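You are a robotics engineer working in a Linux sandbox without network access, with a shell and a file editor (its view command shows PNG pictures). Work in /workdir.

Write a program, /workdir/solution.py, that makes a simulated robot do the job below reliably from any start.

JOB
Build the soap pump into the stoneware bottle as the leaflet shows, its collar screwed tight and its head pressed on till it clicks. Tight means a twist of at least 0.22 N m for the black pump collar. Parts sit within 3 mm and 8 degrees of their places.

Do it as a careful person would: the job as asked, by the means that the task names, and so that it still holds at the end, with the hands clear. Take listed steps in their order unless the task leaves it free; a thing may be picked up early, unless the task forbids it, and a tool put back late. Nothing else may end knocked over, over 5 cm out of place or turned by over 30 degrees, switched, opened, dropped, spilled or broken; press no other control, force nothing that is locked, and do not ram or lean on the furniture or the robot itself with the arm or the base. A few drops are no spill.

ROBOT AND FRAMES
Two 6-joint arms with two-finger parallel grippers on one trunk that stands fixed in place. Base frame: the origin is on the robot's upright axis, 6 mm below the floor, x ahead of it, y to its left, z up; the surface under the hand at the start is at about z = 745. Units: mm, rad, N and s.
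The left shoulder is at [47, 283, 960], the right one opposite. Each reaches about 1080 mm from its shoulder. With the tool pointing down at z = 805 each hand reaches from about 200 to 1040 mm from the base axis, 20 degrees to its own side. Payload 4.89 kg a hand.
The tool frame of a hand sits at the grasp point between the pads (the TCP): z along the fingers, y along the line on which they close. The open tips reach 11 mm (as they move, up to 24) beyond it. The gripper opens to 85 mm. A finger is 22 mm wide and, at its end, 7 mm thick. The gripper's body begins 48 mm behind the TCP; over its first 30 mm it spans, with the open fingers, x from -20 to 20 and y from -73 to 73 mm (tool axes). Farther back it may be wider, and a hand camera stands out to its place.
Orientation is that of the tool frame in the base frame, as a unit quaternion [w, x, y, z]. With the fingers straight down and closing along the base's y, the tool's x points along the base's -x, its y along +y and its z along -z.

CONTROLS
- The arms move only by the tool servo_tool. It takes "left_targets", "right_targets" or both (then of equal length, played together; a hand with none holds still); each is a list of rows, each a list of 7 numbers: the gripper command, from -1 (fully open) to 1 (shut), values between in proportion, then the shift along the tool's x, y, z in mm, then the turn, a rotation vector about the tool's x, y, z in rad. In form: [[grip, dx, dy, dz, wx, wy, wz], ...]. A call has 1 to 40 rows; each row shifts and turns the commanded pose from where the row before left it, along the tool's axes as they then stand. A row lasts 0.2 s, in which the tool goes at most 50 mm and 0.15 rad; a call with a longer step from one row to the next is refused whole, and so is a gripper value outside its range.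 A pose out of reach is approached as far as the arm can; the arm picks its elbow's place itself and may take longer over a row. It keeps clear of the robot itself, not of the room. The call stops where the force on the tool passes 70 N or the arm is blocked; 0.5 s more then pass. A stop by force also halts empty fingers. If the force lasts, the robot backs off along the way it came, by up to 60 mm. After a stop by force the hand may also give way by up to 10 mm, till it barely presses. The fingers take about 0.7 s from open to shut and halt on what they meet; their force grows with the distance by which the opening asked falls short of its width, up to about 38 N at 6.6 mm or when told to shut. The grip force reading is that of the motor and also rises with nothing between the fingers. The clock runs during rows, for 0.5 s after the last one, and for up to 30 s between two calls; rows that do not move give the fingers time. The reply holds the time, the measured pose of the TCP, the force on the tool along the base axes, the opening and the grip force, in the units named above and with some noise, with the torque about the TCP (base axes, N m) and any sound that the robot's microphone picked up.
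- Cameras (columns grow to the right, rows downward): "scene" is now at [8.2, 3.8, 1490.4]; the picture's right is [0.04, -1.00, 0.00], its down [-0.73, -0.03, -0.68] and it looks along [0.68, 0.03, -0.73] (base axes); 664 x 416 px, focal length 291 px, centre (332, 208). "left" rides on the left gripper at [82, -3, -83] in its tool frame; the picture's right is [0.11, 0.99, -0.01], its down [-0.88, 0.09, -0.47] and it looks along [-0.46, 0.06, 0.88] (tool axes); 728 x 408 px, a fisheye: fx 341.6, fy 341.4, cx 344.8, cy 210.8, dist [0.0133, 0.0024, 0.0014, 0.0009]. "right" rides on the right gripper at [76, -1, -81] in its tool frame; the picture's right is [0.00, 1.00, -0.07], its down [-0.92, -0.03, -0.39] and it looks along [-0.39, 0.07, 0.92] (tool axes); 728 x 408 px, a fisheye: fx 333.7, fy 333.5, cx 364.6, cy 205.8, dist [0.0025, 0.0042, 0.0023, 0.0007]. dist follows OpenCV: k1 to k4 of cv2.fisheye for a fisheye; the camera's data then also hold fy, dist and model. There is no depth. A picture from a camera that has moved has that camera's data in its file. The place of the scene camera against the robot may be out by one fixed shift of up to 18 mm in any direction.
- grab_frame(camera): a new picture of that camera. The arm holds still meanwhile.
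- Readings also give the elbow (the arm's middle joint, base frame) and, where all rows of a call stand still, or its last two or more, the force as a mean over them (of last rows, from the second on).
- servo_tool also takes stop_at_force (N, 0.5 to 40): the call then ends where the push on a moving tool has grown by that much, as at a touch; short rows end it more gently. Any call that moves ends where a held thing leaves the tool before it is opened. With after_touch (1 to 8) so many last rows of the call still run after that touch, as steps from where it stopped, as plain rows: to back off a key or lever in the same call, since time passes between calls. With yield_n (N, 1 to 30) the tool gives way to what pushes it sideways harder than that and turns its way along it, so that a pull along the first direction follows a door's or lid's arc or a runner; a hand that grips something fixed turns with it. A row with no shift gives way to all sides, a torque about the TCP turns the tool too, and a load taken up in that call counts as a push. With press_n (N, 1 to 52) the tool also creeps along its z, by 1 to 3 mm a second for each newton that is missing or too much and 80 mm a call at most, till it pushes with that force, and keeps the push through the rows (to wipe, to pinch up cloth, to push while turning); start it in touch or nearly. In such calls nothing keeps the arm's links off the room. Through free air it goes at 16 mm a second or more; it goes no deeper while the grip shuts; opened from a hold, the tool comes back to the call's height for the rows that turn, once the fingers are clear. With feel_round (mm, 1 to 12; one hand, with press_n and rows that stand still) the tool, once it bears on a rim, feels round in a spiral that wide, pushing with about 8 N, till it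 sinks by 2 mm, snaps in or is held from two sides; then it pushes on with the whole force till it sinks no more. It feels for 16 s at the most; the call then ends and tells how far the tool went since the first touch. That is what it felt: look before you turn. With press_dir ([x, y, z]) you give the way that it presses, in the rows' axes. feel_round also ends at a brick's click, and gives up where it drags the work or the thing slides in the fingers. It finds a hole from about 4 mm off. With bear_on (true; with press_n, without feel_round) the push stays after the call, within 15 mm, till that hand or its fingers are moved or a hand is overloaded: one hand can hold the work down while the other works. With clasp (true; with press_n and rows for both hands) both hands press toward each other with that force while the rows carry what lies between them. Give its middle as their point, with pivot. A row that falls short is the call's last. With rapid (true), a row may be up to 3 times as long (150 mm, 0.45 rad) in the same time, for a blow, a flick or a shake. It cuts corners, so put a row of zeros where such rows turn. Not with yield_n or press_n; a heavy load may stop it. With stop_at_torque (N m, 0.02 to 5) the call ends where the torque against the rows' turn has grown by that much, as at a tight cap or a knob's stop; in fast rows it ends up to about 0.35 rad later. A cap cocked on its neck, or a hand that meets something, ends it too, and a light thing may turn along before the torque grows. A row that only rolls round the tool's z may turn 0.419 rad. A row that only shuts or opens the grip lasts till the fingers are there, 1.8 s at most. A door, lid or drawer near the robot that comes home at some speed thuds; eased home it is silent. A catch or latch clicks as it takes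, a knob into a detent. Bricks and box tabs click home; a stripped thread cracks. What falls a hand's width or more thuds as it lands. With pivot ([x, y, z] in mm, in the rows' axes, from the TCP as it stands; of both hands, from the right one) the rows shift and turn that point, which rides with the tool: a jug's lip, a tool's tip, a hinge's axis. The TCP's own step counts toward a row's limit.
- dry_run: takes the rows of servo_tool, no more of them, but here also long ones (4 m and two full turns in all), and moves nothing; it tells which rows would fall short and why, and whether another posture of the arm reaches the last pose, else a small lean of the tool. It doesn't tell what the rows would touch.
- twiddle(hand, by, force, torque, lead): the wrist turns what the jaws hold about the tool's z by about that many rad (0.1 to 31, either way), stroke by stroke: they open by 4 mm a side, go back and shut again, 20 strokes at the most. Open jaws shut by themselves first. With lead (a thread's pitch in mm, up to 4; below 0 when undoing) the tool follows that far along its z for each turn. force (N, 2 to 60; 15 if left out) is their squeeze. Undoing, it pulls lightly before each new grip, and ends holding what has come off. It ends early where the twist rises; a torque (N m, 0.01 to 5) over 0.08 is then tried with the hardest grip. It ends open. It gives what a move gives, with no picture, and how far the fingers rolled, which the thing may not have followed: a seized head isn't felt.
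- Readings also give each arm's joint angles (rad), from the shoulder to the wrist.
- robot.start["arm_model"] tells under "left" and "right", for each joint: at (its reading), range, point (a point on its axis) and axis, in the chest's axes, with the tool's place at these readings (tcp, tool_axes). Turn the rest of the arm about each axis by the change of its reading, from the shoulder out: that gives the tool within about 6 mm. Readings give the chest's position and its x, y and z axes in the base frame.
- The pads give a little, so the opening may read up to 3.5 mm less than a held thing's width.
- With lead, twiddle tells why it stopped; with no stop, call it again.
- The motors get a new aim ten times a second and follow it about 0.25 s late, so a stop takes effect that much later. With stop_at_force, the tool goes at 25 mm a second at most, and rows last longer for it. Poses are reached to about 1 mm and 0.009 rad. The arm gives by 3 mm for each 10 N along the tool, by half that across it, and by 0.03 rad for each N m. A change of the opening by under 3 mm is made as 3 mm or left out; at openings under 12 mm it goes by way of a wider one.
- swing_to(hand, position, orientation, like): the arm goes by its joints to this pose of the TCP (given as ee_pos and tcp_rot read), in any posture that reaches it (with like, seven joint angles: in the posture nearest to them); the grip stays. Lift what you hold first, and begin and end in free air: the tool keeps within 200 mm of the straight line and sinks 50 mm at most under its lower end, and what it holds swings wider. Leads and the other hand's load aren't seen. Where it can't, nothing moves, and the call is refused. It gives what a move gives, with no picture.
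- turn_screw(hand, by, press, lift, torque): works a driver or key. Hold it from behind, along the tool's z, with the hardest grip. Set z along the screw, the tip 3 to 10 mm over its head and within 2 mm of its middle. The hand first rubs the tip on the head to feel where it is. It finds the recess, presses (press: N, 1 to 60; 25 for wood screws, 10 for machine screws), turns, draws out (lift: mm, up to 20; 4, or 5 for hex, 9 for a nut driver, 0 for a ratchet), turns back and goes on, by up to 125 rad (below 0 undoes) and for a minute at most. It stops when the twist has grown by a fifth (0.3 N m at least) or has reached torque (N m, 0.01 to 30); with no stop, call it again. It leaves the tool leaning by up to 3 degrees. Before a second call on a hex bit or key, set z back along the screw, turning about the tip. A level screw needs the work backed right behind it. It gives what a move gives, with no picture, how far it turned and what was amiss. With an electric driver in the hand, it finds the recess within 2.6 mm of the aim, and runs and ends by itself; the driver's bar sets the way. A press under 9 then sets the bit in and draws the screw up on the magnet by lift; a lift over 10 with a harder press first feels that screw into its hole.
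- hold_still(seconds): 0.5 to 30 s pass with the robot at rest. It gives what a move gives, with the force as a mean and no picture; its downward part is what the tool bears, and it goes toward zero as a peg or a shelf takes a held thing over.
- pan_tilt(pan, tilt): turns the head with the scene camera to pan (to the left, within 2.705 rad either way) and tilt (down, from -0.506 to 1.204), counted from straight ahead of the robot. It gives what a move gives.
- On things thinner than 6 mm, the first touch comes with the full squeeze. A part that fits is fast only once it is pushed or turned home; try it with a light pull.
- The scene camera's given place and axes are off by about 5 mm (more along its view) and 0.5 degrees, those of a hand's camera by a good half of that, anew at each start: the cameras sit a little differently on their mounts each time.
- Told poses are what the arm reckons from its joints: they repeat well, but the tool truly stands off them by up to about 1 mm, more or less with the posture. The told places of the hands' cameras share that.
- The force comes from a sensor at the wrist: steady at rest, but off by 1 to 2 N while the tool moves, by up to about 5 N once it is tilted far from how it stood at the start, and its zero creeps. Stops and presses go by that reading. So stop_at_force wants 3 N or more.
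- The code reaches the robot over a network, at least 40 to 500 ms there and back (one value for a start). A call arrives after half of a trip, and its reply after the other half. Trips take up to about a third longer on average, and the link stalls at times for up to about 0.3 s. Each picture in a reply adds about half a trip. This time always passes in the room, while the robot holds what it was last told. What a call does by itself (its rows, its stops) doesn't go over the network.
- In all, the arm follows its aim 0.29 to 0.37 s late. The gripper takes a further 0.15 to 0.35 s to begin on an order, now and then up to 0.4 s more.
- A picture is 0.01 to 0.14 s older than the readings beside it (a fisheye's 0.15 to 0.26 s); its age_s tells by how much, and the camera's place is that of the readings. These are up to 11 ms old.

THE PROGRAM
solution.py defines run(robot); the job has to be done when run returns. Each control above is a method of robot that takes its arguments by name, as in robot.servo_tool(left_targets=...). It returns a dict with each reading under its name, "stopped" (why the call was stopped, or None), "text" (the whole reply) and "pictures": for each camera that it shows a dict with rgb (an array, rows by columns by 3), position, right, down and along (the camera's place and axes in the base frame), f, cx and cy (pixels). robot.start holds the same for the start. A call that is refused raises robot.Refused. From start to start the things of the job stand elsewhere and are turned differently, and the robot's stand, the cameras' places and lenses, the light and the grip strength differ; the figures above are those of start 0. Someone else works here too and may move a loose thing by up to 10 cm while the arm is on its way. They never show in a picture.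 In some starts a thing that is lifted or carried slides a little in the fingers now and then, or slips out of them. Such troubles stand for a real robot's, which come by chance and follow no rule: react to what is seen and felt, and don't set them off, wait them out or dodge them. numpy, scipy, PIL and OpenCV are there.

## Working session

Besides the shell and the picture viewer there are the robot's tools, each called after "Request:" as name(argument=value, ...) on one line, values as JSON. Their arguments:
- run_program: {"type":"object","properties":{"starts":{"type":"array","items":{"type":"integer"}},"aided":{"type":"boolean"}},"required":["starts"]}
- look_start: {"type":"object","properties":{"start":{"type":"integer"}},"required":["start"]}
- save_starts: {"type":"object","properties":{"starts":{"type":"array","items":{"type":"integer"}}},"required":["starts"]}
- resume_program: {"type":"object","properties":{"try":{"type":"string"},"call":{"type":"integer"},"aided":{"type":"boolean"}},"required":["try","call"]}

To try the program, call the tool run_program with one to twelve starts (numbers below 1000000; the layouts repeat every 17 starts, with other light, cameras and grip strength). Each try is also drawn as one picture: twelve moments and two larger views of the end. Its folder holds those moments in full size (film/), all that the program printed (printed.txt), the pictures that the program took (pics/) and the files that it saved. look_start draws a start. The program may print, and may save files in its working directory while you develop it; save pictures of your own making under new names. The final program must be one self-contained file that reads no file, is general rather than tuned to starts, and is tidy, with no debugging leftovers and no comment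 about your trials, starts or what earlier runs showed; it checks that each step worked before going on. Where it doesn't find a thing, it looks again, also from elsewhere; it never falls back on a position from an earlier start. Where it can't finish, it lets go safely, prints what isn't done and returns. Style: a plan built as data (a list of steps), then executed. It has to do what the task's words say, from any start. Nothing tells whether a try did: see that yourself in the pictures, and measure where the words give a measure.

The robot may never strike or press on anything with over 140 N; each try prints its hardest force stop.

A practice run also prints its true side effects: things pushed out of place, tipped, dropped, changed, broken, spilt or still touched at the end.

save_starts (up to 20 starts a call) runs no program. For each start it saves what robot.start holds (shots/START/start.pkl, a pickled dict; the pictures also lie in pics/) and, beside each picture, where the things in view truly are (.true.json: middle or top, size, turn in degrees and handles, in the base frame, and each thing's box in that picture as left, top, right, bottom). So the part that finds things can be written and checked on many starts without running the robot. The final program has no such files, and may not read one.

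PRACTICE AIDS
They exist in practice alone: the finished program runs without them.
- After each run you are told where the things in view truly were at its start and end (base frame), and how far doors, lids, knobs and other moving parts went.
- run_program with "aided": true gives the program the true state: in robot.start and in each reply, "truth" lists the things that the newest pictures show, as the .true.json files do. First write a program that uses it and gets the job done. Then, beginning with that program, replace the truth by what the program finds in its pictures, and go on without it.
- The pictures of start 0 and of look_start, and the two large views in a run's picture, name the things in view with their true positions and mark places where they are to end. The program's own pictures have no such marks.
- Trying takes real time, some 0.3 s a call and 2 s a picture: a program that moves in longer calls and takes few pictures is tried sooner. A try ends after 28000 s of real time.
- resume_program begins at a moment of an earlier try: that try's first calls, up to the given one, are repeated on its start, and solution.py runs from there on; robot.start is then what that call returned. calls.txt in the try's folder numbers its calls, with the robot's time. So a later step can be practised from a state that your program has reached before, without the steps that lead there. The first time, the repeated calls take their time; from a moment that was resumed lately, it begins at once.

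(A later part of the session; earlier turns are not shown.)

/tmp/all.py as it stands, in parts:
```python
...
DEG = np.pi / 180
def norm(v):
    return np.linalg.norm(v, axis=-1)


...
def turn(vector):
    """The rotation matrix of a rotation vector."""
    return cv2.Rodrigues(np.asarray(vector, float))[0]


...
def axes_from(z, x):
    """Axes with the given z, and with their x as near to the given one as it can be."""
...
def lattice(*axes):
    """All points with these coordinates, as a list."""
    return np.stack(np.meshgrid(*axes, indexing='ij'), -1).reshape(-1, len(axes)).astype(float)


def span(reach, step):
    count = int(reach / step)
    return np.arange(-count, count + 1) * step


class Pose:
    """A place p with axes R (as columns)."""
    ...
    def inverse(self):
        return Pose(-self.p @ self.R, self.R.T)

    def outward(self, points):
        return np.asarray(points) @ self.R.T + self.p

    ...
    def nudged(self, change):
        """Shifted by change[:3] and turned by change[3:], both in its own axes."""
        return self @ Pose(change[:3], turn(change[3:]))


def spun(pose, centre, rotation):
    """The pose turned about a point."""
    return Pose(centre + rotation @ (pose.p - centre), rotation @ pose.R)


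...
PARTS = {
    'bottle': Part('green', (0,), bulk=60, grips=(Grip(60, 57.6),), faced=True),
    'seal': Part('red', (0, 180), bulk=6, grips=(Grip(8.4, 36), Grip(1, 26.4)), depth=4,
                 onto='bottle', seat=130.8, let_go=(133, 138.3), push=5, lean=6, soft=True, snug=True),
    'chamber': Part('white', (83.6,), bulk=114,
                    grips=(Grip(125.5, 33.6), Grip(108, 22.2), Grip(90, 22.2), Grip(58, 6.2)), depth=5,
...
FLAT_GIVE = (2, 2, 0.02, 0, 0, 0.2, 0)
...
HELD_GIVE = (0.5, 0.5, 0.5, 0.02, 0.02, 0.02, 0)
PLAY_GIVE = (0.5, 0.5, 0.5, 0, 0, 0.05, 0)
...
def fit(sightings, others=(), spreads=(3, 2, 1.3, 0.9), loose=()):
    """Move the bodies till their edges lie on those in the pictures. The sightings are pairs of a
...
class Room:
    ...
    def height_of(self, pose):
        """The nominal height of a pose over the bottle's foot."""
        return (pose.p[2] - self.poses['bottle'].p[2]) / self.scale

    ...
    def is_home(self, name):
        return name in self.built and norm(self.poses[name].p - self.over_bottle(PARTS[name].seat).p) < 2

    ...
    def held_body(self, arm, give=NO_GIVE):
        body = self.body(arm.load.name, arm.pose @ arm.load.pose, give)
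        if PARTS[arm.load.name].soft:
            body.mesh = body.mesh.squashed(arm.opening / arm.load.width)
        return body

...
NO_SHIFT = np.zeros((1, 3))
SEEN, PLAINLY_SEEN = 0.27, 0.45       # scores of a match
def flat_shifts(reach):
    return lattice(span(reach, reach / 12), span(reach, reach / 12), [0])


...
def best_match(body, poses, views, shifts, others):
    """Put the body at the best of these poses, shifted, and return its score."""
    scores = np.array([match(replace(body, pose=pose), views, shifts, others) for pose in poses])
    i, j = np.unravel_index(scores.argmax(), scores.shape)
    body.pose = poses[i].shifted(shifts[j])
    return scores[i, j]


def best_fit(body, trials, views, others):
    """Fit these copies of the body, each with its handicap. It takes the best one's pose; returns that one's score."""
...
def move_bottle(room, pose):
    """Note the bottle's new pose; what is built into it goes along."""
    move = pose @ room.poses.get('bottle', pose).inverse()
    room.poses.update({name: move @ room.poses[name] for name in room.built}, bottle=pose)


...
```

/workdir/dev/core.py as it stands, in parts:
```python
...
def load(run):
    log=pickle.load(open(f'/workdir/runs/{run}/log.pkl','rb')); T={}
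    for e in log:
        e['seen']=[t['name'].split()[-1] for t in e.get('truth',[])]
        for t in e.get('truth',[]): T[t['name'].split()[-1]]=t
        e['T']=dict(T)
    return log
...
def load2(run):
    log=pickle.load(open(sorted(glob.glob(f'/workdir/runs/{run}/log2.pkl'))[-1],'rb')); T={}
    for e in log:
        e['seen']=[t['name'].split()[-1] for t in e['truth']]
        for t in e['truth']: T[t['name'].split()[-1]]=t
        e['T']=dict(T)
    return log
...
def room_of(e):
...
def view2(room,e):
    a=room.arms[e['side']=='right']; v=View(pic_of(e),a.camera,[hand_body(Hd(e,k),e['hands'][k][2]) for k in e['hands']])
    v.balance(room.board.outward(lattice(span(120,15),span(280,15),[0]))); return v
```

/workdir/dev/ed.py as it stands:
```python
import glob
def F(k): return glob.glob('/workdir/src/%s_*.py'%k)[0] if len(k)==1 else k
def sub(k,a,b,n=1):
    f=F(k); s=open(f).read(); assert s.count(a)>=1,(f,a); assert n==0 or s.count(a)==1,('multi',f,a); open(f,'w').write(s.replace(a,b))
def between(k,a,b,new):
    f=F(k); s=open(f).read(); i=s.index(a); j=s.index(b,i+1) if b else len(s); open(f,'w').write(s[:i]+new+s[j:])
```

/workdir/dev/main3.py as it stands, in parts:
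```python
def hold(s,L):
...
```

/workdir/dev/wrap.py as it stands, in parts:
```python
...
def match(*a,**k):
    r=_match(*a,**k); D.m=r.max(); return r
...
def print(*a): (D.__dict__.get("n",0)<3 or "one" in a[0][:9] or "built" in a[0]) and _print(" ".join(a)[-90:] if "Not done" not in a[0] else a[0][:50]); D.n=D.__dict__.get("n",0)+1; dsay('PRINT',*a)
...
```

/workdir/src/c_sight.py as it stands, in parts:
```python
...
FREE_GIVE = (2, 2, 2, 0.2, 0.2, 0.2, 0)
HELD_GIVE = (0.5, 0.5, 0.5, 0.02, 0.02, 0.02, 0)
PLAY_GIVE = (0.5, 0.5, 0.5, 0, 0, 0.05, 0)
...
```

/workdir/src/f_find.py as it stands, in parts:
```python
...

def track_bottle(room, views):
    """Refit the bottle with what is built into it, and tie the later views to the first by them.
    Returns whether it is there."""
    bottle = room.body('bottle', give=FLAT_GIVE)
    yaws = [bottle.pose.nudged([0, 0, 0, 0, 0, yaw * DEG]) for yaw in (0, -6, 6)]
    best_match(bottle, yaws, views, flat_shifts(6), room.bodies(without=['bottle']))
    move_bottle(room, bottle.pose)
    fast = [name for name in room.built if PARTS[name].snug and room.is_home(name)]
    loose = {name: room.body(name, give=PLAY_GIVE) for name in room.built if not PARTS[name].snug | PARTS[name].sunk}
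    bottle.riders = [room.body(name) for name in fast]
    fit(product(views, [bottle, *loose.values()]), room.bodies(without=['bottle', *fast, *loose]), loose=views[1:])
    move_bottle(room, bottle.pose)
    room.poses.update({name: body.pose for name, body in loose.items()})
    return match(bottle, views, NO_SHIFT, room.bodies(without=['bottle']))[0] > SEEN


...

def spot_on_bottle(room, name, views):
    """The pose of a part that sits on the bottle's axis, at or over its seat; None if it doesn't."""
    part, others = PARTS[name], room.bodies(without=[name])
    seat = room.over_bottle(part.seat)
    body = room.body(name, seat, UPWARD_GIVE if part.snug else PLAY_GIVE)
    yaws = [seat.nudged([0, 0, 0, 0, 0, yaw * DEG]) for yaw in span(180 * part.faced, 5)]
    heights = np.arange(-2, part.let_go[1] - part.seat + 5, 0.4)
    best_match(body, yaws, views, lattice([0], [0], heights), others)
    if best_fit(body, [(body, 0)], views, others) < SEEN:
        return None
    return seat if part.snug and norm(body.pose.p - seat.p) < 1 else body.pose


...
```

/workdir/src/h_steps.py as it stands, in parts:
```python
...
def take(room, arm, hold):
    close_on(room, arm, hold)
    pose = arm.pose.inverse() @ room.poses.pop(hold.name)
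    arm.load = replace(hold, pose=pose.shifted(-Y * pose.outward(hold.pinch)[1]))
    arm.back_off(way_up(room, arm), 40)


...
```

```bash
cd /workdir/dev && cat > e7.py <<'E'
from ed import *
between('f','def track_bottle(','def spot_on_bottle','''def fit_bottle(room, views, load=None):
    """Fit the bottle with what is built into it, and a held part (a name and a body) along with them.
    The later views are tied to the first by all of these."""
    fast = [name for name in room.built if PARTS[name].snug and room.is_home(name)]
    loose = {name: room.body(name, give=PLAY_GIVE) for name in room.built if not PARTS[name].snug | PARTS[name].sunk}
    bottle = replace(room.body('bottle', give=STAND_GIVE), riders=[room.body(name) for name in fast])
    bodies = dict(load or {}, bottle=bottle, **loose)
    fit(product(views, bodies.values()), room.bodies(without=[*bodies, *fast]), loose=views[1:])
    move_bottle(room, bottle.pose)
    room.poses.update({name: body.pose for name, body in loose.items()})


def track_bottle(room, views):
    """Refit the bottle, which may have shifted a little. Returns whether it is there."""
    bottle = room.body('bottle')
    yaws = [bottle.pose.nudged([0, 0, 0, 0, 0, yaw * DEG]) for yaw in (0, -6, 6)]
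    best_match(bottle, yaws, views, flat_shifts(6), room.bodies(without=['bottle']))
    move_bottle(room, bottle.pose)
    fit_bottle(room, views)
    return match(room.body('bottle'), views, NO_SHIFT, room.bodies(without=['bottle']))[0] > SEEN


def track_load(room, arm, views):
    """Refit the part in a hand, which may have slid or swung between the pads. Returns its score."""
    hand, others = arm.pose, room.bodies(without=[arm.load.name])
    body = room.held_body(arm, HELD_GIVE)
    swings = [spun(body.pose, body.pose.outward(arm.load.pinch), turn(hand.y * a * DEG)) for a in span(12, 3)]
    slid = replace(body)
    best_match(slid, swings, views, lattice(span(7, 0.7), [0], span(7, 0.7)) @ hand.R.T, others)
    score = best_fit(body, [(replace(body), 0), (slid, 0.04)], views, others)
    fit_bottle(room, views, {arm.load.name: body})
    arm.load.pose = hand.inverse() @ body.pose
    return score


''')
sub('f',"a held part (a name and a body)","a held part (its body, by name)")
sub('c','HELD_GIVE =','STAND_GIVE = (2, 2, 0.3, 0, 0, 0.2, 0)\nHELD_GIVE =')
sub('h','''    pose = arm.pose.inverse() @ room.poses.pop(hold.name)
''','''    pose = arm.pose.inverse() @ room.poses.pop(hold.name)
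    if not PARTS[hold.name].faced:
        pose = Pose(pose.p, axes_from(pose.z, np.cross(Y, pose.z)))     # its y lies along the squeeze
''')
E
python e7.py; cat > t21.py <<'E'
from core import *
import collections
var=sys.argv[1]; res=collections.defaultdict(list)
if 'z' not in var: STAND_GIVE=FLAT_GIVE
if 'j' not in var:
    fb=fit_bottle
    def fit_bottle(r,v,l=None):
        if not l: fb(r,v)
for s in (100,101,102,103,104,106,107,108,109,110):
    log=load2(f'027_start{s}'); done=collections.Counter()
    for i,e in enumerate(log):
        if not(e['tag'].endswith('set_in') and e['loads'] and e['side'] not in e['loads']): continue
        room=room_of(e); arm=[a for a in room.arms if a.load][0]; n=arm.load.name; T=e['T']
        key=n+('2' if room.height_of(arm.pose@arm.load.pose)<100 else '')
        if not done[n]: first=arm.load.pose; b0=room.poses['bottle']
        done[key]+=1
        if done[key]>2: continue
        if n=='chamber': arm.load.pose=first; move_bottle(room,b0)
        if n=='seal': p=arm.load.pose; arm.load.pose=Pose(p.p,axes_from(p.z,np.cross(Y,p.z)))
        views=[view2(room,x) for x in log[i-1:i+1]]; track_bottle(room,views)
        sc=track_load(room,arm,views) if not PARTS[n].shiny else 0
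        b=room.held_body(arm); eb=room.body('bottle').middle-T['bottle']['centre']; el=b.middle-T[n]['centre']
        if 'bottle' not in e['seen']+log[i-1]['seen']: eb=room.body('seal').middle-T['seal']['centre'] if 'seal' in room.built else eb
        res[key].append([norm((el-eb)[:2]),(el-eb)[2],norm(eb[:2]),eb[2],sc])
for k,v in res.items(): v=np.array(v); print(var,k,len(v),'rms',np.sqrt((v**2).mean(0))[:4],'max',abs(v).max(0)[:4],'minscore %.2f'%v[:,4].min())
E
(python t21.py a > /tmp/a.txt; python t21.py z >> /tmp/a.txt) & (python t21.py j; python t21.py jz); wait; cat /tmp/a.txt
```

```text
j seal 20 rms [0.83 0.69 0.9  0.99] max [1.36 1.21 1.72 2.01] minscore 0.48
j chamber 20 rms [0.69 0.51 1.34 0.72] max [1.06 1.47 2.66 1.87] minscore 0.27
j chamber2 17 rms [0.94 0.6  1.7  1.2 ] max [1.37 1.43 2.99 2.13] minscore 0.22
j ball 20 rms [0.9  1.5  0.88 0.73] max [2.07 2.74 1.7  1.38] minscore 0.00
j spring 12 rms [0.72 0.7  0.94 0.8 ] max [1.21 1.34 1.24 1.48] minscore 0.00
j piston 12 rms [0.92 0.4  1.07 1.02] max [1.58 0.77 1.45 1.96] minscore 0.46
j collar 12 rms [0.61 0.47 0.87 0.97] max [1.14 1.02 1.33 1.75] minscore 0.41
j sleeve 10 rms [0.88 0.76 0.74 1.68] max [1.54 1.21 1.44 2.54] minscore 0.52
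j head 10 rms [0.68 1.65 0.69 1.51] max [0.89 2.57 1.07 2.35] minscore 0.55
jz seal 20 rms [0.83 0.69 0.9  0.99] max [1.36 1.21 1.72 2.01] minscore 0.48
jz chamber 20 rms [0.69 0.51 1.34 0.72] max [1.06 1.47 2.66 1.87] minscore 0.27
jz chamber2 17 rms [0.94 0.6  1.7  1.2 ] max [1.37 1.43 2.99 2.13] minscore 0.22
jz ball 20 rms [0.9  1.5  0.88 0.73] max [2.07 2.74 1.7  1.38] minscore 0.00
jz spring 12 rms [0.72 0.7  0.94 0.8 ] max [1.21 1.34 1.24 1.48] minscore 0.00
jz piston 12 rms [0.92 0.4  1.07 1.02] max [1.58 0.77 1.45 1.96] minscore 0.46
jz collar 12 rms [0.61 0.47 0.87 0.97] max [1.14 1.02 1.33 1.75] minscore 0.41
jz sleeve 10 rms [0.88 0.76 0.74 1.68] max [1.54 1.21 1.44 2.54] minscore 0.52
jz head 10 rms [0.68 1.65 0.69 1.51] max [0.89 2.57 1.07 2.35] minscore 0.55
a seal 20 rms [0.83 0.69 0.9  0.99] max [1.36 1.21 1.72 2.01] minscore 0.48
a chamber 20 rms [0.69 0.51 1.34 0.72] max [1.06 1.47 2.66 1.87] minscore 0.27
a chamber2 17 rms [0.94 0.6  1.7  1.2 ] max [1.37 1.43 2.99 2.13] minscore 0.22
a ball 20 rms [0.9  1.5  0.88 0.73] max [2.07 2.74 1.7  1.38] minscore 0.00
a spring 12 rms [0.72 0.7  0.94 0.8 ] max [1.21 1.34 1.24 1.48] minscore 0.00
a piston 12 rms [0.92 0.4  1.07 1.02] max [1.58 0.77 1.45 1.96] minscore 0.46
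a collar 12 rms [0.61 0.47 0.87 0.97] max [1.14 1.02 1.33 1.75] minscore 0.41
a sleeve 10 rms [0.88 0.76 0.74 1.68] max [1.54 1.21 1.44 2.54] minscore 0.52
a head 10 rms [0.68 1.65 0.69 1.51] max [0.89 2.57 1.07 2.35] minscore 0.55
z seal 20 rms [0.83 0.69 0.9  0.99] max [1.36 1.21 1.72 2.01] minscore 0.48
z chamber 20 rms [0.69 0.51 1.34 0.72] max [1.06 1.47 2.66 1.87] minscore 0.27
z chamber2 17 rms [0.94 0.6  1.7  1.2 ] max [1.37 1.43 2.99 2.13] minscore 0.22
z ball 20 rms [0.9  1.5  0.88 0.73] max [2.07 2.74 1.7  1.38] minscore 0.00
z spring 12 rms [0.72 0.7  0.94 0.8 ] max [1.21 1.34 1.24 1.48] minscore 0.00
z piston 12 rms [0.92 0.4  1.07 1.02] max [1.58 0.77 1.45 1.96] minscore 0.46
z collar 12 rms [0.61 0.47 0.87 0.97] max [1.14 1.02 1.33 1.75] minscore 0.41
z sleeve 10 rms [0.88 0.76 0.74 1.68] max [1.54 1.21 1.44 2.54] minscore 0.52
z head 10 rms [0.68 1.65 0.69 1.51] max [0.89 2.57 1.07 2.35] minscore 0.55
```

```bash
cd /workdir/dev && sed -i "s/^if 'z' not in var: STAND_GIVE=/import core\nif 'z' not in var: core.STAND_GIVE=/; s/^        if not l: fb(r,v)/        if not l: fb(r,v)\n    core.fit_bottle=fit_bottle/; s/'minscore %.2f'%v\[:,4\].min()/'meanz',v.mean(0)[[1,3]]/" t21.py; (python t21.py a > /tmp/a.txt) & (python t21.py j; python t21.py jz | grep -v 'seal\|chamber'); wait; cat /tmp/a.txt
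```

```text
j seal 20 rms [0.81 0.72 0.89 0.95] max [1.33 1.22 1.7  2.12] meanz [ 0.48 -0.33]
j chamber 20 rms [0.69 0.69 1.48 0.95] max [1.2  1.47 2.98 2.11] meanz [ 0.01 -0.33]
j chamber2 17 rms [2.7  0.62 2.57 0.93] max [7.73 1.27 6.29 2.11] meanz [ 0.34 -0.3 ]
j ball 20 rms [1.01 1.22 0.88 0.94] max [2.37 2.56 1.85 2.06] meanz [-1.01 -0.31]
j spring 12 rms [0.75 0.41 1.01 1.11] max [1.13 0.7  1.52 2.05] meanz [-0.04 -0.7 ]
j piston 12 rms [0.92 0.41 1.07 1.1 ] max [1.45 0.77 1.41 2.04] meanz [ 0.08 -0.7 ]
j collar 12 rms [0.61 0.5  0.87 1.1 ] max [1.15 1.04 1.38 2.03] meanz [-0.17 -0.69]
j sleeve 10 rms [0.92 0.64 0.83 1.12] max [1.62 1.45 1.43 1.99] meanz [-0.01 -0.65]
j head 10 rms [0.71 1.37 0.78 1.12] max [0.92 2.12 1.26 1.99] meanz [ 1.1  -0.66]
jz ball 20 rms [0.9  1.5  0.88 0.73] max [2.07 2.74 1.7  1.38] meanz [-1.31 -0.01]
jz spring 12 rms [0.72 0.7  0.94 0.8 ] max [1.21 1.34 1.24 1.48] meanz [-0.52 -0.23]
jz piston 12 rms [0.92 0.4  1.07 1.02] max [1.58 0.77 1.45 1.96] meanz [ 0.07 -0.57]
jz collar 12 rms [0.61 0.47 0.87 0.97] max [1.14 1.02 1.33 1.75] meanz [-0.11 -0.77]
jz sleeve 10 rms [0.88 0.76 0.74 1.68] max [1.54 1.21 1.44 2.54] meanz [ 0.29 -1.51]
jz head 10 rms [0.68 1.65 0.69 1.51] max [0.89 2.57 1.07 2.35] meanz [ 1.4  -1.21]
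a seal 20 rms [0.78 0.6  0.89 0.96] max [1.2  1.1  1.71 2.12] meanz [ 0.37 -0.34]
a chamber 20 rms [0.81 0.75 1.45 0.95] max [2.17 1.44 2.91 2.11] meanz [ 0.01 -0.33]
a chamber2 17 rms [2.7  0.65 2.72 0.92] max [7.54 1.47 5.98 2.11] meanz [ 0.32 -0.29]
a ball 20 rms [1.01 1.22 0.88 0.94] max [2.37 2.56 1.85 2.06] meanz [-1.01 -0.31]
a spring 12 rms [0.75 0.41 1.01 1.11] max [1.13 0.7  1.52 2.05] meanz [-0.04 -0.7 ]
a piston 12 rms [0.88 0.4  1.07 1.1 ] max [1.37 0.74 1.46 2.04] meanz [ 0.11 -0.69]
a collar 12 rms [0.68 0.46 0.88 1.1 ] max [1.18 0.96 1.46 2.03] meanz [-0.02 -0.69]
a sleeve 10 rms [0.9  0.59 0.82 1.12] max [1.57 1.36 1.39 1.99] meanz [-0.01 -0.64]
a head 10 rms [0.72 1.27 0.75 1.12] max [0.97 2.1  1.21 1.99] meanz [ 1.03 -0.65]
```

```bash
cd /workdir && ls && wc -l src/*.py && cat mk.sh && cat src/a*.py src/b*.py
```

```text
dev
mk.sh
old
pics
runs
shots
solution.py
src
start0
  142 src/a_geometry.py
  186 src/b_shapes.py
  276 src/c_sight.py
  187 src/d_arm.py
  158 src/e_room.py
  248 src/f_find.py
  159 src/g_ways.py
  421 src/h_steps.py
   53 src/i_plan.py
 1830 total
#!/bin/bash
cd /workdir
if [ "$1" = final ]; then cat src/*.py > solution.py; else cat src/*.py dev/wrap.py $1 > solution.py; fi
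python -c "import solution" && wc -l solution.py
"""Build the soap pump into the stoneware bottle, as its leaflet shows.

Units are mm, rad and N, and places are in the base frame unless said otherwise.
"""
import re
from copy import copy
from dataclasses import dataclass, replace
from functools import cached_property, lru_cache
from itertools import islice, product

import cv2
import numpy as np
from numpy.lib.stride_tricks import sliding_window_view
from scipy.spatial.transform import Rotation

# ---------------------------------------------------------------- geometry

X, Y, Z = np.eye(3)
DEG = np.pi / 180


def norm(v):
    return np.linalg.norm(v, axis=-1)


def dot(a, b):
    return (a * b).sum(-1)


def unit(v):
    v = np.asarray(v, float)
    return v / np.maximum(norm(v), 1e-12)[..., None]


def turn(vector):
    """The rotation matrix of a rotation vector."""
    return cv2.Rodrigues(np.asarray(vector, float))[0]


def turn_vector(matrix):
    return Rotation.from_matrix(matrix).as_rotvec()


def angle_between(a, b):
    return np.arctan2(norm(np.cross(a, b)), np.dot(a, b))


def turn_onto(a, b):
    """The least rotation that takes direction a to direction b."""
    return turn(unit(np.cross(a, b)) * angle_between(a, b))


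def wrap(angle):
    return (angle + np.pi) % (2 * np.pi) - np.pi


def azimuth(v):
    return np.arctan2(v[1], v[0])


def heading(angle):
    return np.stack([np.cos(angle), np.sin(angle), np.zeros_like(angle)], -1)


def axes_from(z, x):
    """Axes with the given z, and with their x as near to the given one as it can be."""
    z = unit(z)
    y = np.cross(z, x)
    if norm(y) < 1e-6:
        y = np.cross(z, np.eye(3)[np.argmin(abs(z))])
    y = unit(y)
    return np.column_stack([np.cross(y, z), y, z])


def lattice(*axes):
    """All points with these coordinates, as a list."""
    return np.stack(np.meshgrid(*axes, indexing='ij'), -1).reshape(-1, len(axes)).astype(float)


def span(reach, step):
    count = int(reach / step)
    return np.arange(-count, count + 1) * step


class Pose:
    """A place p with axes R (as columns)."""

    def __init__(self, p=(0, 0, 0), R=np.eye(3)):
        self.p, self.R = np.array(p, float), np.array(R, float)
        self.x, self.y, self.z = self.R.T

    def __matmul__(self, other):
        return Pose(self.outward(other.p), self.R @ other.R)

    def inverse(self):
        return Pose(-self.p @ self.R, self.R.T)

    def outward(self, points):
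        return np.asarray(points) @ self.R.T + self.p

    def inward(self, points):
        return (np.asarray(points) - self.p) @ self.R

    def shifted(self, by):
        return Pose(self.p + by, self.R)

    def nudged(self, change):
        """Shifted by change[:3] and turned by change[3:], both in its own axes."""
        return self @ Pose(change[:3], turn(change[3:]))


def spun(pose, centre, rotation):
    """The pose turned about a point."""
    return Pose(centre + rotation @ (pose.p - centre), rotation @ pose.R)


@dataclass
class Block:
    """A box whose upright edges are rounded; with the full radius it is a cylinder."""
    pose: Pose
    half: tuple
    radius: float = 0.0

    def distance(self, points):
        q = abs(self.pose.inward(points)) - self.half
        a, b, up = q[..., 0] + self.radius, q[..., 1] + self.radius, q[..., 2]
        side = np.hypot(a.clip(0), b.clip(0)) + np.maximum(a, b).clip(max=0) - self.radius
        return np.hypot(side.clip(0), up.clip(0)) + np.maximum(side, up).clip(max=0)


def gap_to(blocks, points):
    return min(block.distance(points).min() for block in blocks)


def box(pose, low, high):
    return Block(pose @ Pose(np.add(low, high) / 2), np.subtract(high, low) / 2)


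def cylinder(pose, low, high, radius):
    return Block(pose @ Pose(Z * (low + high) / 2), (radius, radius, (high - low) / 2), radius)


# ---------------------------------------------------------------- shapes

class Mesh:
    """A surface of quads. Each loft is a closed run of rings: up the outside, down the inside."""

    def __init__(self, *lofts):
        self.lofts = lofts
        edges, faces = [], []
        for a in lofts:
            b, d = np.roll(a, -1, 1), np.roll(a, -1, 0)
            c = np.roll(b, -1, 0)
            normal, middle = unit(np.cross(c - a, d - b).round(6)), (a + b + c + d) / 4
            faces += [np.stack(corners, 2).reshape(-1, 3, 3) for corners in ((a, b, c), (a, c, d))]
            for end, axis in ((b, 0), (d, 1)):
                beside = np.roll(normal, 1, axis)
                convex = (dot(middle - (a + end) / 2, beside) < -1e-6) & (norm(normal) > 0.5)
                edges.append(np.stack([a, end, normal, beside], 2)[convex & (norm(end - a) > 1e-6)])
        self.starts, self.ends, self.left, self.right = np.vstack(edges).transpose(1, 0, 2)
        self.sharp = dot(self.left, self.right) < np.cos(50 * DEG)
        faces = np.vstack(faces)
        self.faces = faces[norm(np.cross(faces[:, 1] - faces[:, 0], faces[:, 2] - faces[:, 0])) > 1e-6]
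        self.middle = (self.starts.min(0) + self.starts.max(0)) / 2
        self.radius = norm(self.starts - self.middle).max()

    def squashed(self, share):
        return Mesh(*(loft * (1, share, 1) for loft in self.lofts))

    def edges_from(self, eye, spacing):
        """Points spread over the edges that face the eye: where they are, the way of their edge,
        the way out of the body, and whether they lie on its outline."""
        facing = [dot(eye - self.starts, side) > 0 for side in (self.left, self.right)]
        outline = facing[0] != facing[1]
        chosen = np.flatnonzero(outline | facing[0] & self.sharp)
        lengths = norm(unit(self.starts[chosen] - eye) - unit(self.ends[chosen] - eye))
        marks = np.cumsum([0, *lengths])
        place = np.interp(np.arange(spacing / 2, marks[-1], spacing), marks, np.arange(len(marks)))
        i = chosen[place.astype(int)]
        along = self.ends[i] - self.starts[i]
        return self.starts[i] + along * (place % 1)[:, None], unit(along), self.left[i] + self.right[i], outline[i]

    def hides(self, eye, points, slack=1.5):
        """Which points lie behind the body, by more than the slack, as seen from the eye."""
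        rays, hidden = points - eye, np.zeros(len(points), bool)
        near = norm(np.cross(unit(rays), self.middle - eye)) < self.radius
        if near.any():
            corners = (self.faces - eye).astype(np.float32)
            duals = np.cross(np.roll(corners, -1, 1), np.roll(corners, -2, 1))
            volumes = dot(duals[:, 0], corners[:, 0])
            duals = duals[volumes < -1] / volumes[volumes < -1, None, None]
            rays = (rays - slack * unit(rays))[near].T.astype(np.float32)
            a, b, c = (duals[:, k] @ rays for k in range(3))
            hidden[near] = ((a >= 0) & (b >= 0) & (c >= 0) & (a + b + c > 1)).any(0)
        return hidden


def circle(count):
    return heading((np.arange(count) + 0.5) * 2 * np.pi / count)


def turned_loft(profile, count=32):
    """Rings of (height, radius), or squares of (height, half width, radius of the corners)."""
    ring = circle(count)
    return np.array([ring * p[-1] + np.sign(ring) * (p[1] - p[-1]) + Z * p[0] for p in profile])


def box_loft(low, high):
    cube = np.sign(turned_loft(((-1, 0), (-1, 1), (1, 1), (1, 0)), 4))
    return np.add(low, (cube + 1) / 2 * np.subtract(high, low))


def tube_loft(path, radius):
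    path = np.array(path, float)
    rings = [p + radius * circle(12) @ axes_from(way, Y).T for p, way in zip(path, np.gradient(path, axis=0))]
    return np.array([0 * rings[0] + path[0], *rings, 0 * rings[0] + path[-1]])


# A part's frame sits in the middle of its foot, with z up its axis as it is built in, and x
# toward its label or nozzle. The board's sits in the middle of its top, with x toward the leaflet.
# Sizes are nominal: their common scale is measured on the board.

BOARD_HALF, BOARD_THICKNESS = np.array([150.0, 320.0]), 9.0
PEGS = ((-85, 190, 5.5, 14), (10, 200, 9.8, 56), (10, 110, 5, 10), (10, -110, 12.8, 8), (-85, -200, 4.7, 12.3))
NOZZLE, NOZZLE_RADIUS = ((13, 0, 18.7), (37.5, 0, 18), (47, 0, 12.8)), 3.4
LABEL = ((28.75, -16, 30), (28.95, 16, 72.5))
PROFILES = {      # up the outside, then down the inside
    'bottle': (((0, 26.8, 10.5), (2.4, 28.8, 12.5), (110, 28.8, 12.5), (112.9, 28.2, 12.8), (116.8, 17.8),
                (121, 17.8), (124, 18.3), (136.7, 18.3), (137.8, 17.6)),
               ((137.8, 14.4), (136.8, 13.4), (110, 13.4), (110, 0), (0, 0))),
    'seal': (((0, 13.2), (7, 13.2), (7, 18), (9.8, 18)), ((9.8, 11.5), (0, 11.7))),
    'chamber': (((0, 3.1), (71.6, 3.1), (82, 11.1), (124, 11.1), (124, 17), (127, 17), (127, 12.4), (135, 12.4)),
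                ((135, 9.3), (95, 9), (95, 0), (0, 0))),
    'ball': (tuple((5.5 - 5.5 * np.cos(a), 5.5 * np.sin(a)) for a in np.linspace(0, np.pi, 15)), ()),
    'spring': (((0, 8.2), (28, 8.2)), ((28, 0), (0, 0))),
    'piston': (((0, 8.3), (13, 8.3), (13, 5.3), (57.5, 5.3)), ((57.5, 2.7), (13, 2.7), (13, 0), (0, 0))),
    'collar': (((0, 22.1), (20, 22.1), (21, 21.1), (21, 16), (29.2, 16), (30.2, 14.7)),
               ((30.2, 6.2), (20, 6.2), (20, 19.5), (0, 19.5))),
    'sleeve': (((0, 9.9), (0.6, 10.5), (15.8, 10.5)), ((15.8, 6.05), (0, 6.05))),
    'head': (((0, 8.5), (14.9, 8.5), (14.9, 14.7), (22.4, 14.7), (24, 13.8)), ((24, 0), (14, 0), (14, 5.6), (0, 5.6))),
}


class Shape:
    """A part's form at its true size: as a mesh to see it, as blocks and points to keep clear."""

    def __init__(self, name, scale):
        outside, inside = ([np.array(p, float) * scale for p in run] for run in PROFILES[name])
        lofts = [turned_loft(outside + inside)]
        self.height = outside[-1][0]
        self.blocks = [Block(Pose(Z * (a[0] + b[0]) / 2), (wide[1], wide[1], (b[0] - a[0]) / 2), wide[-1])
                       for a, b in zip(outside, outside[1:]) if b[0] > a[0]
                       for wide in [a if a[1] > b[1] else b]]
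        if name == 'ball':
            self.blocks = [cylinder(Pose(), 0, self.height, self.height / 2)]
        if name == 'head':
            lofts.append(tube_loft(NOZZLE, NOZZLE_RADIUS) * scale)
            bends = np.array(NOZZLE) * scale
            self.blocks += [cylinder(Pose(a, axes_from(b - a, Y)), 0, norm(b - a), NOZZLE_RADIUS * scale)
                            for a, b in zip(bends, bends[1:])]
        if name == 'bottle':
            lofts.append(box_loft(*LABEL) * scale)
        rings = turned_loft(outside, 16)
        runs = [np.linspace(a, b, int((b - a)[0, 2] / 10) + 2) for a, b in zip(rings, rings[1:])]
        self.points = np.unique(np.vstack([run.reshape(-1, 3) for run in runs + lofts[1:]]), axis=0)
        self.mesh = Mesh(*lofts)


@dataclass(frozen=True)
class Grip:
    """A round stretch by which a part can be taken. One that lies ahead of the axis runs along x."""
    height: float
    width: float
    ahead: float = 0


@dataclass(frozen=True)
class Part:
    """How a part looks, how it is held and where it goes. Lengths are nominal, angles in degrees."""
    tint: str
    rests: tuple                # the tilts at which it can lie on a flat top, the handiest first
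    bulk: float                 # how far up it its bulk is
    grips: tuple                # where it can be taken; it is set in by the first
    depth: float = 0            # how far the finger tips reach past that place
    onto: str = None            # the part with whose top it is lined up
    seat: float = 0             # its foot's height over the bottle's, once it is home
    let_go: tuple = ()          # the least and the most of that height at which it is let go
    push: float = 0             # the force with which it is set in
    lean: float = 20            # how far the hand may lean from its axis for that
    entries: tuple = (0,)       # how far up it are the places that have to find the opening
    soft: bool = False          # it squashes in the grip
    faced: bool = False         # it has a front, which has to face the right way
    snug: bool = False          # once home, it has no play on the bottle
    sunk: bool = False          # it ends inside the chamber

    @property
    def width(self):
        return self.grips[0].width

    @property
    def shiny(self):
        """It mirrors the room, so that its edges are too faint to be measured from one side."""
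        return self.tint == 'steel'


PARTS = {
    'bottle': Part('green', (0,), bulk=60, grips=(Grip(60, 57.6),), faced=True),
    'seal': Part('red', (0, 180), bulk=6, grips=(Grip(8.4, 36), Grip(1, 26.4)), depth=4,
                 onto='bottle', seat=130.8, let_go=(133, 138.3), push=5, lean=6, soft=True, snug=True),
    'chamber': Part('white', (83.6,), bulk=114,
                    grips=(Grip(125.5, 33.6), Grip(108, 22.2), Grip(90, 22.2), Grip(58, 6.2)), depth=5,
                    onto='seal', seat=16.6, let_go=(30, 48), push=15, lean=90, entries=(0, 72), snug=True),
    'ball': Part('steel', (0,), bulk=5.5, grips=(Grip(5.5, 11),), depth=2.7,
                 onto='chamber', seat=96.2, let_go=(147, 151.5), push=4, lean=12, sunk=True),
    'spring': Part('steel', (0, 90), bulk=14, grips=(Grip(22, 16.4),), depth=5,
                   onto='chamber', seat=102.5, let_go=(137, 145), push=6, sunk=True),
    'piston': Part('blue', (0, 94), bulk=24, grips=(Grip(48, 10.7), Grip(6.5, 16.6)), depth=9,
                   onto='chamber', seat=130.5, let_go=(129, 146), push=12),
    'collar': Part('black', (0, 90, 180), bulk=14, grips=(Grip(14, 44.6),), depth=7,
                   onto='piston', seat=125.4, let_go=(130, 137), push=10, snug=True),
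    'sleeve': Part('yellow', (0, 90), bulk=8, grips=(Grip(11, 21),), depth=5,
                   onto='piston', seat=155.4, let_go=(154, 170), push=8),
    'head': Part('black', (0, 67, -67, 180), bulk=17,
                 grips=(Grip(19, 29.8), Grip(6, 17), Grip(18.3, 6.8, ahead=28)), depth=6,
                 onto='piston', seat=172.4, let_go=(172, 185), push=18, faced=True),
}
```

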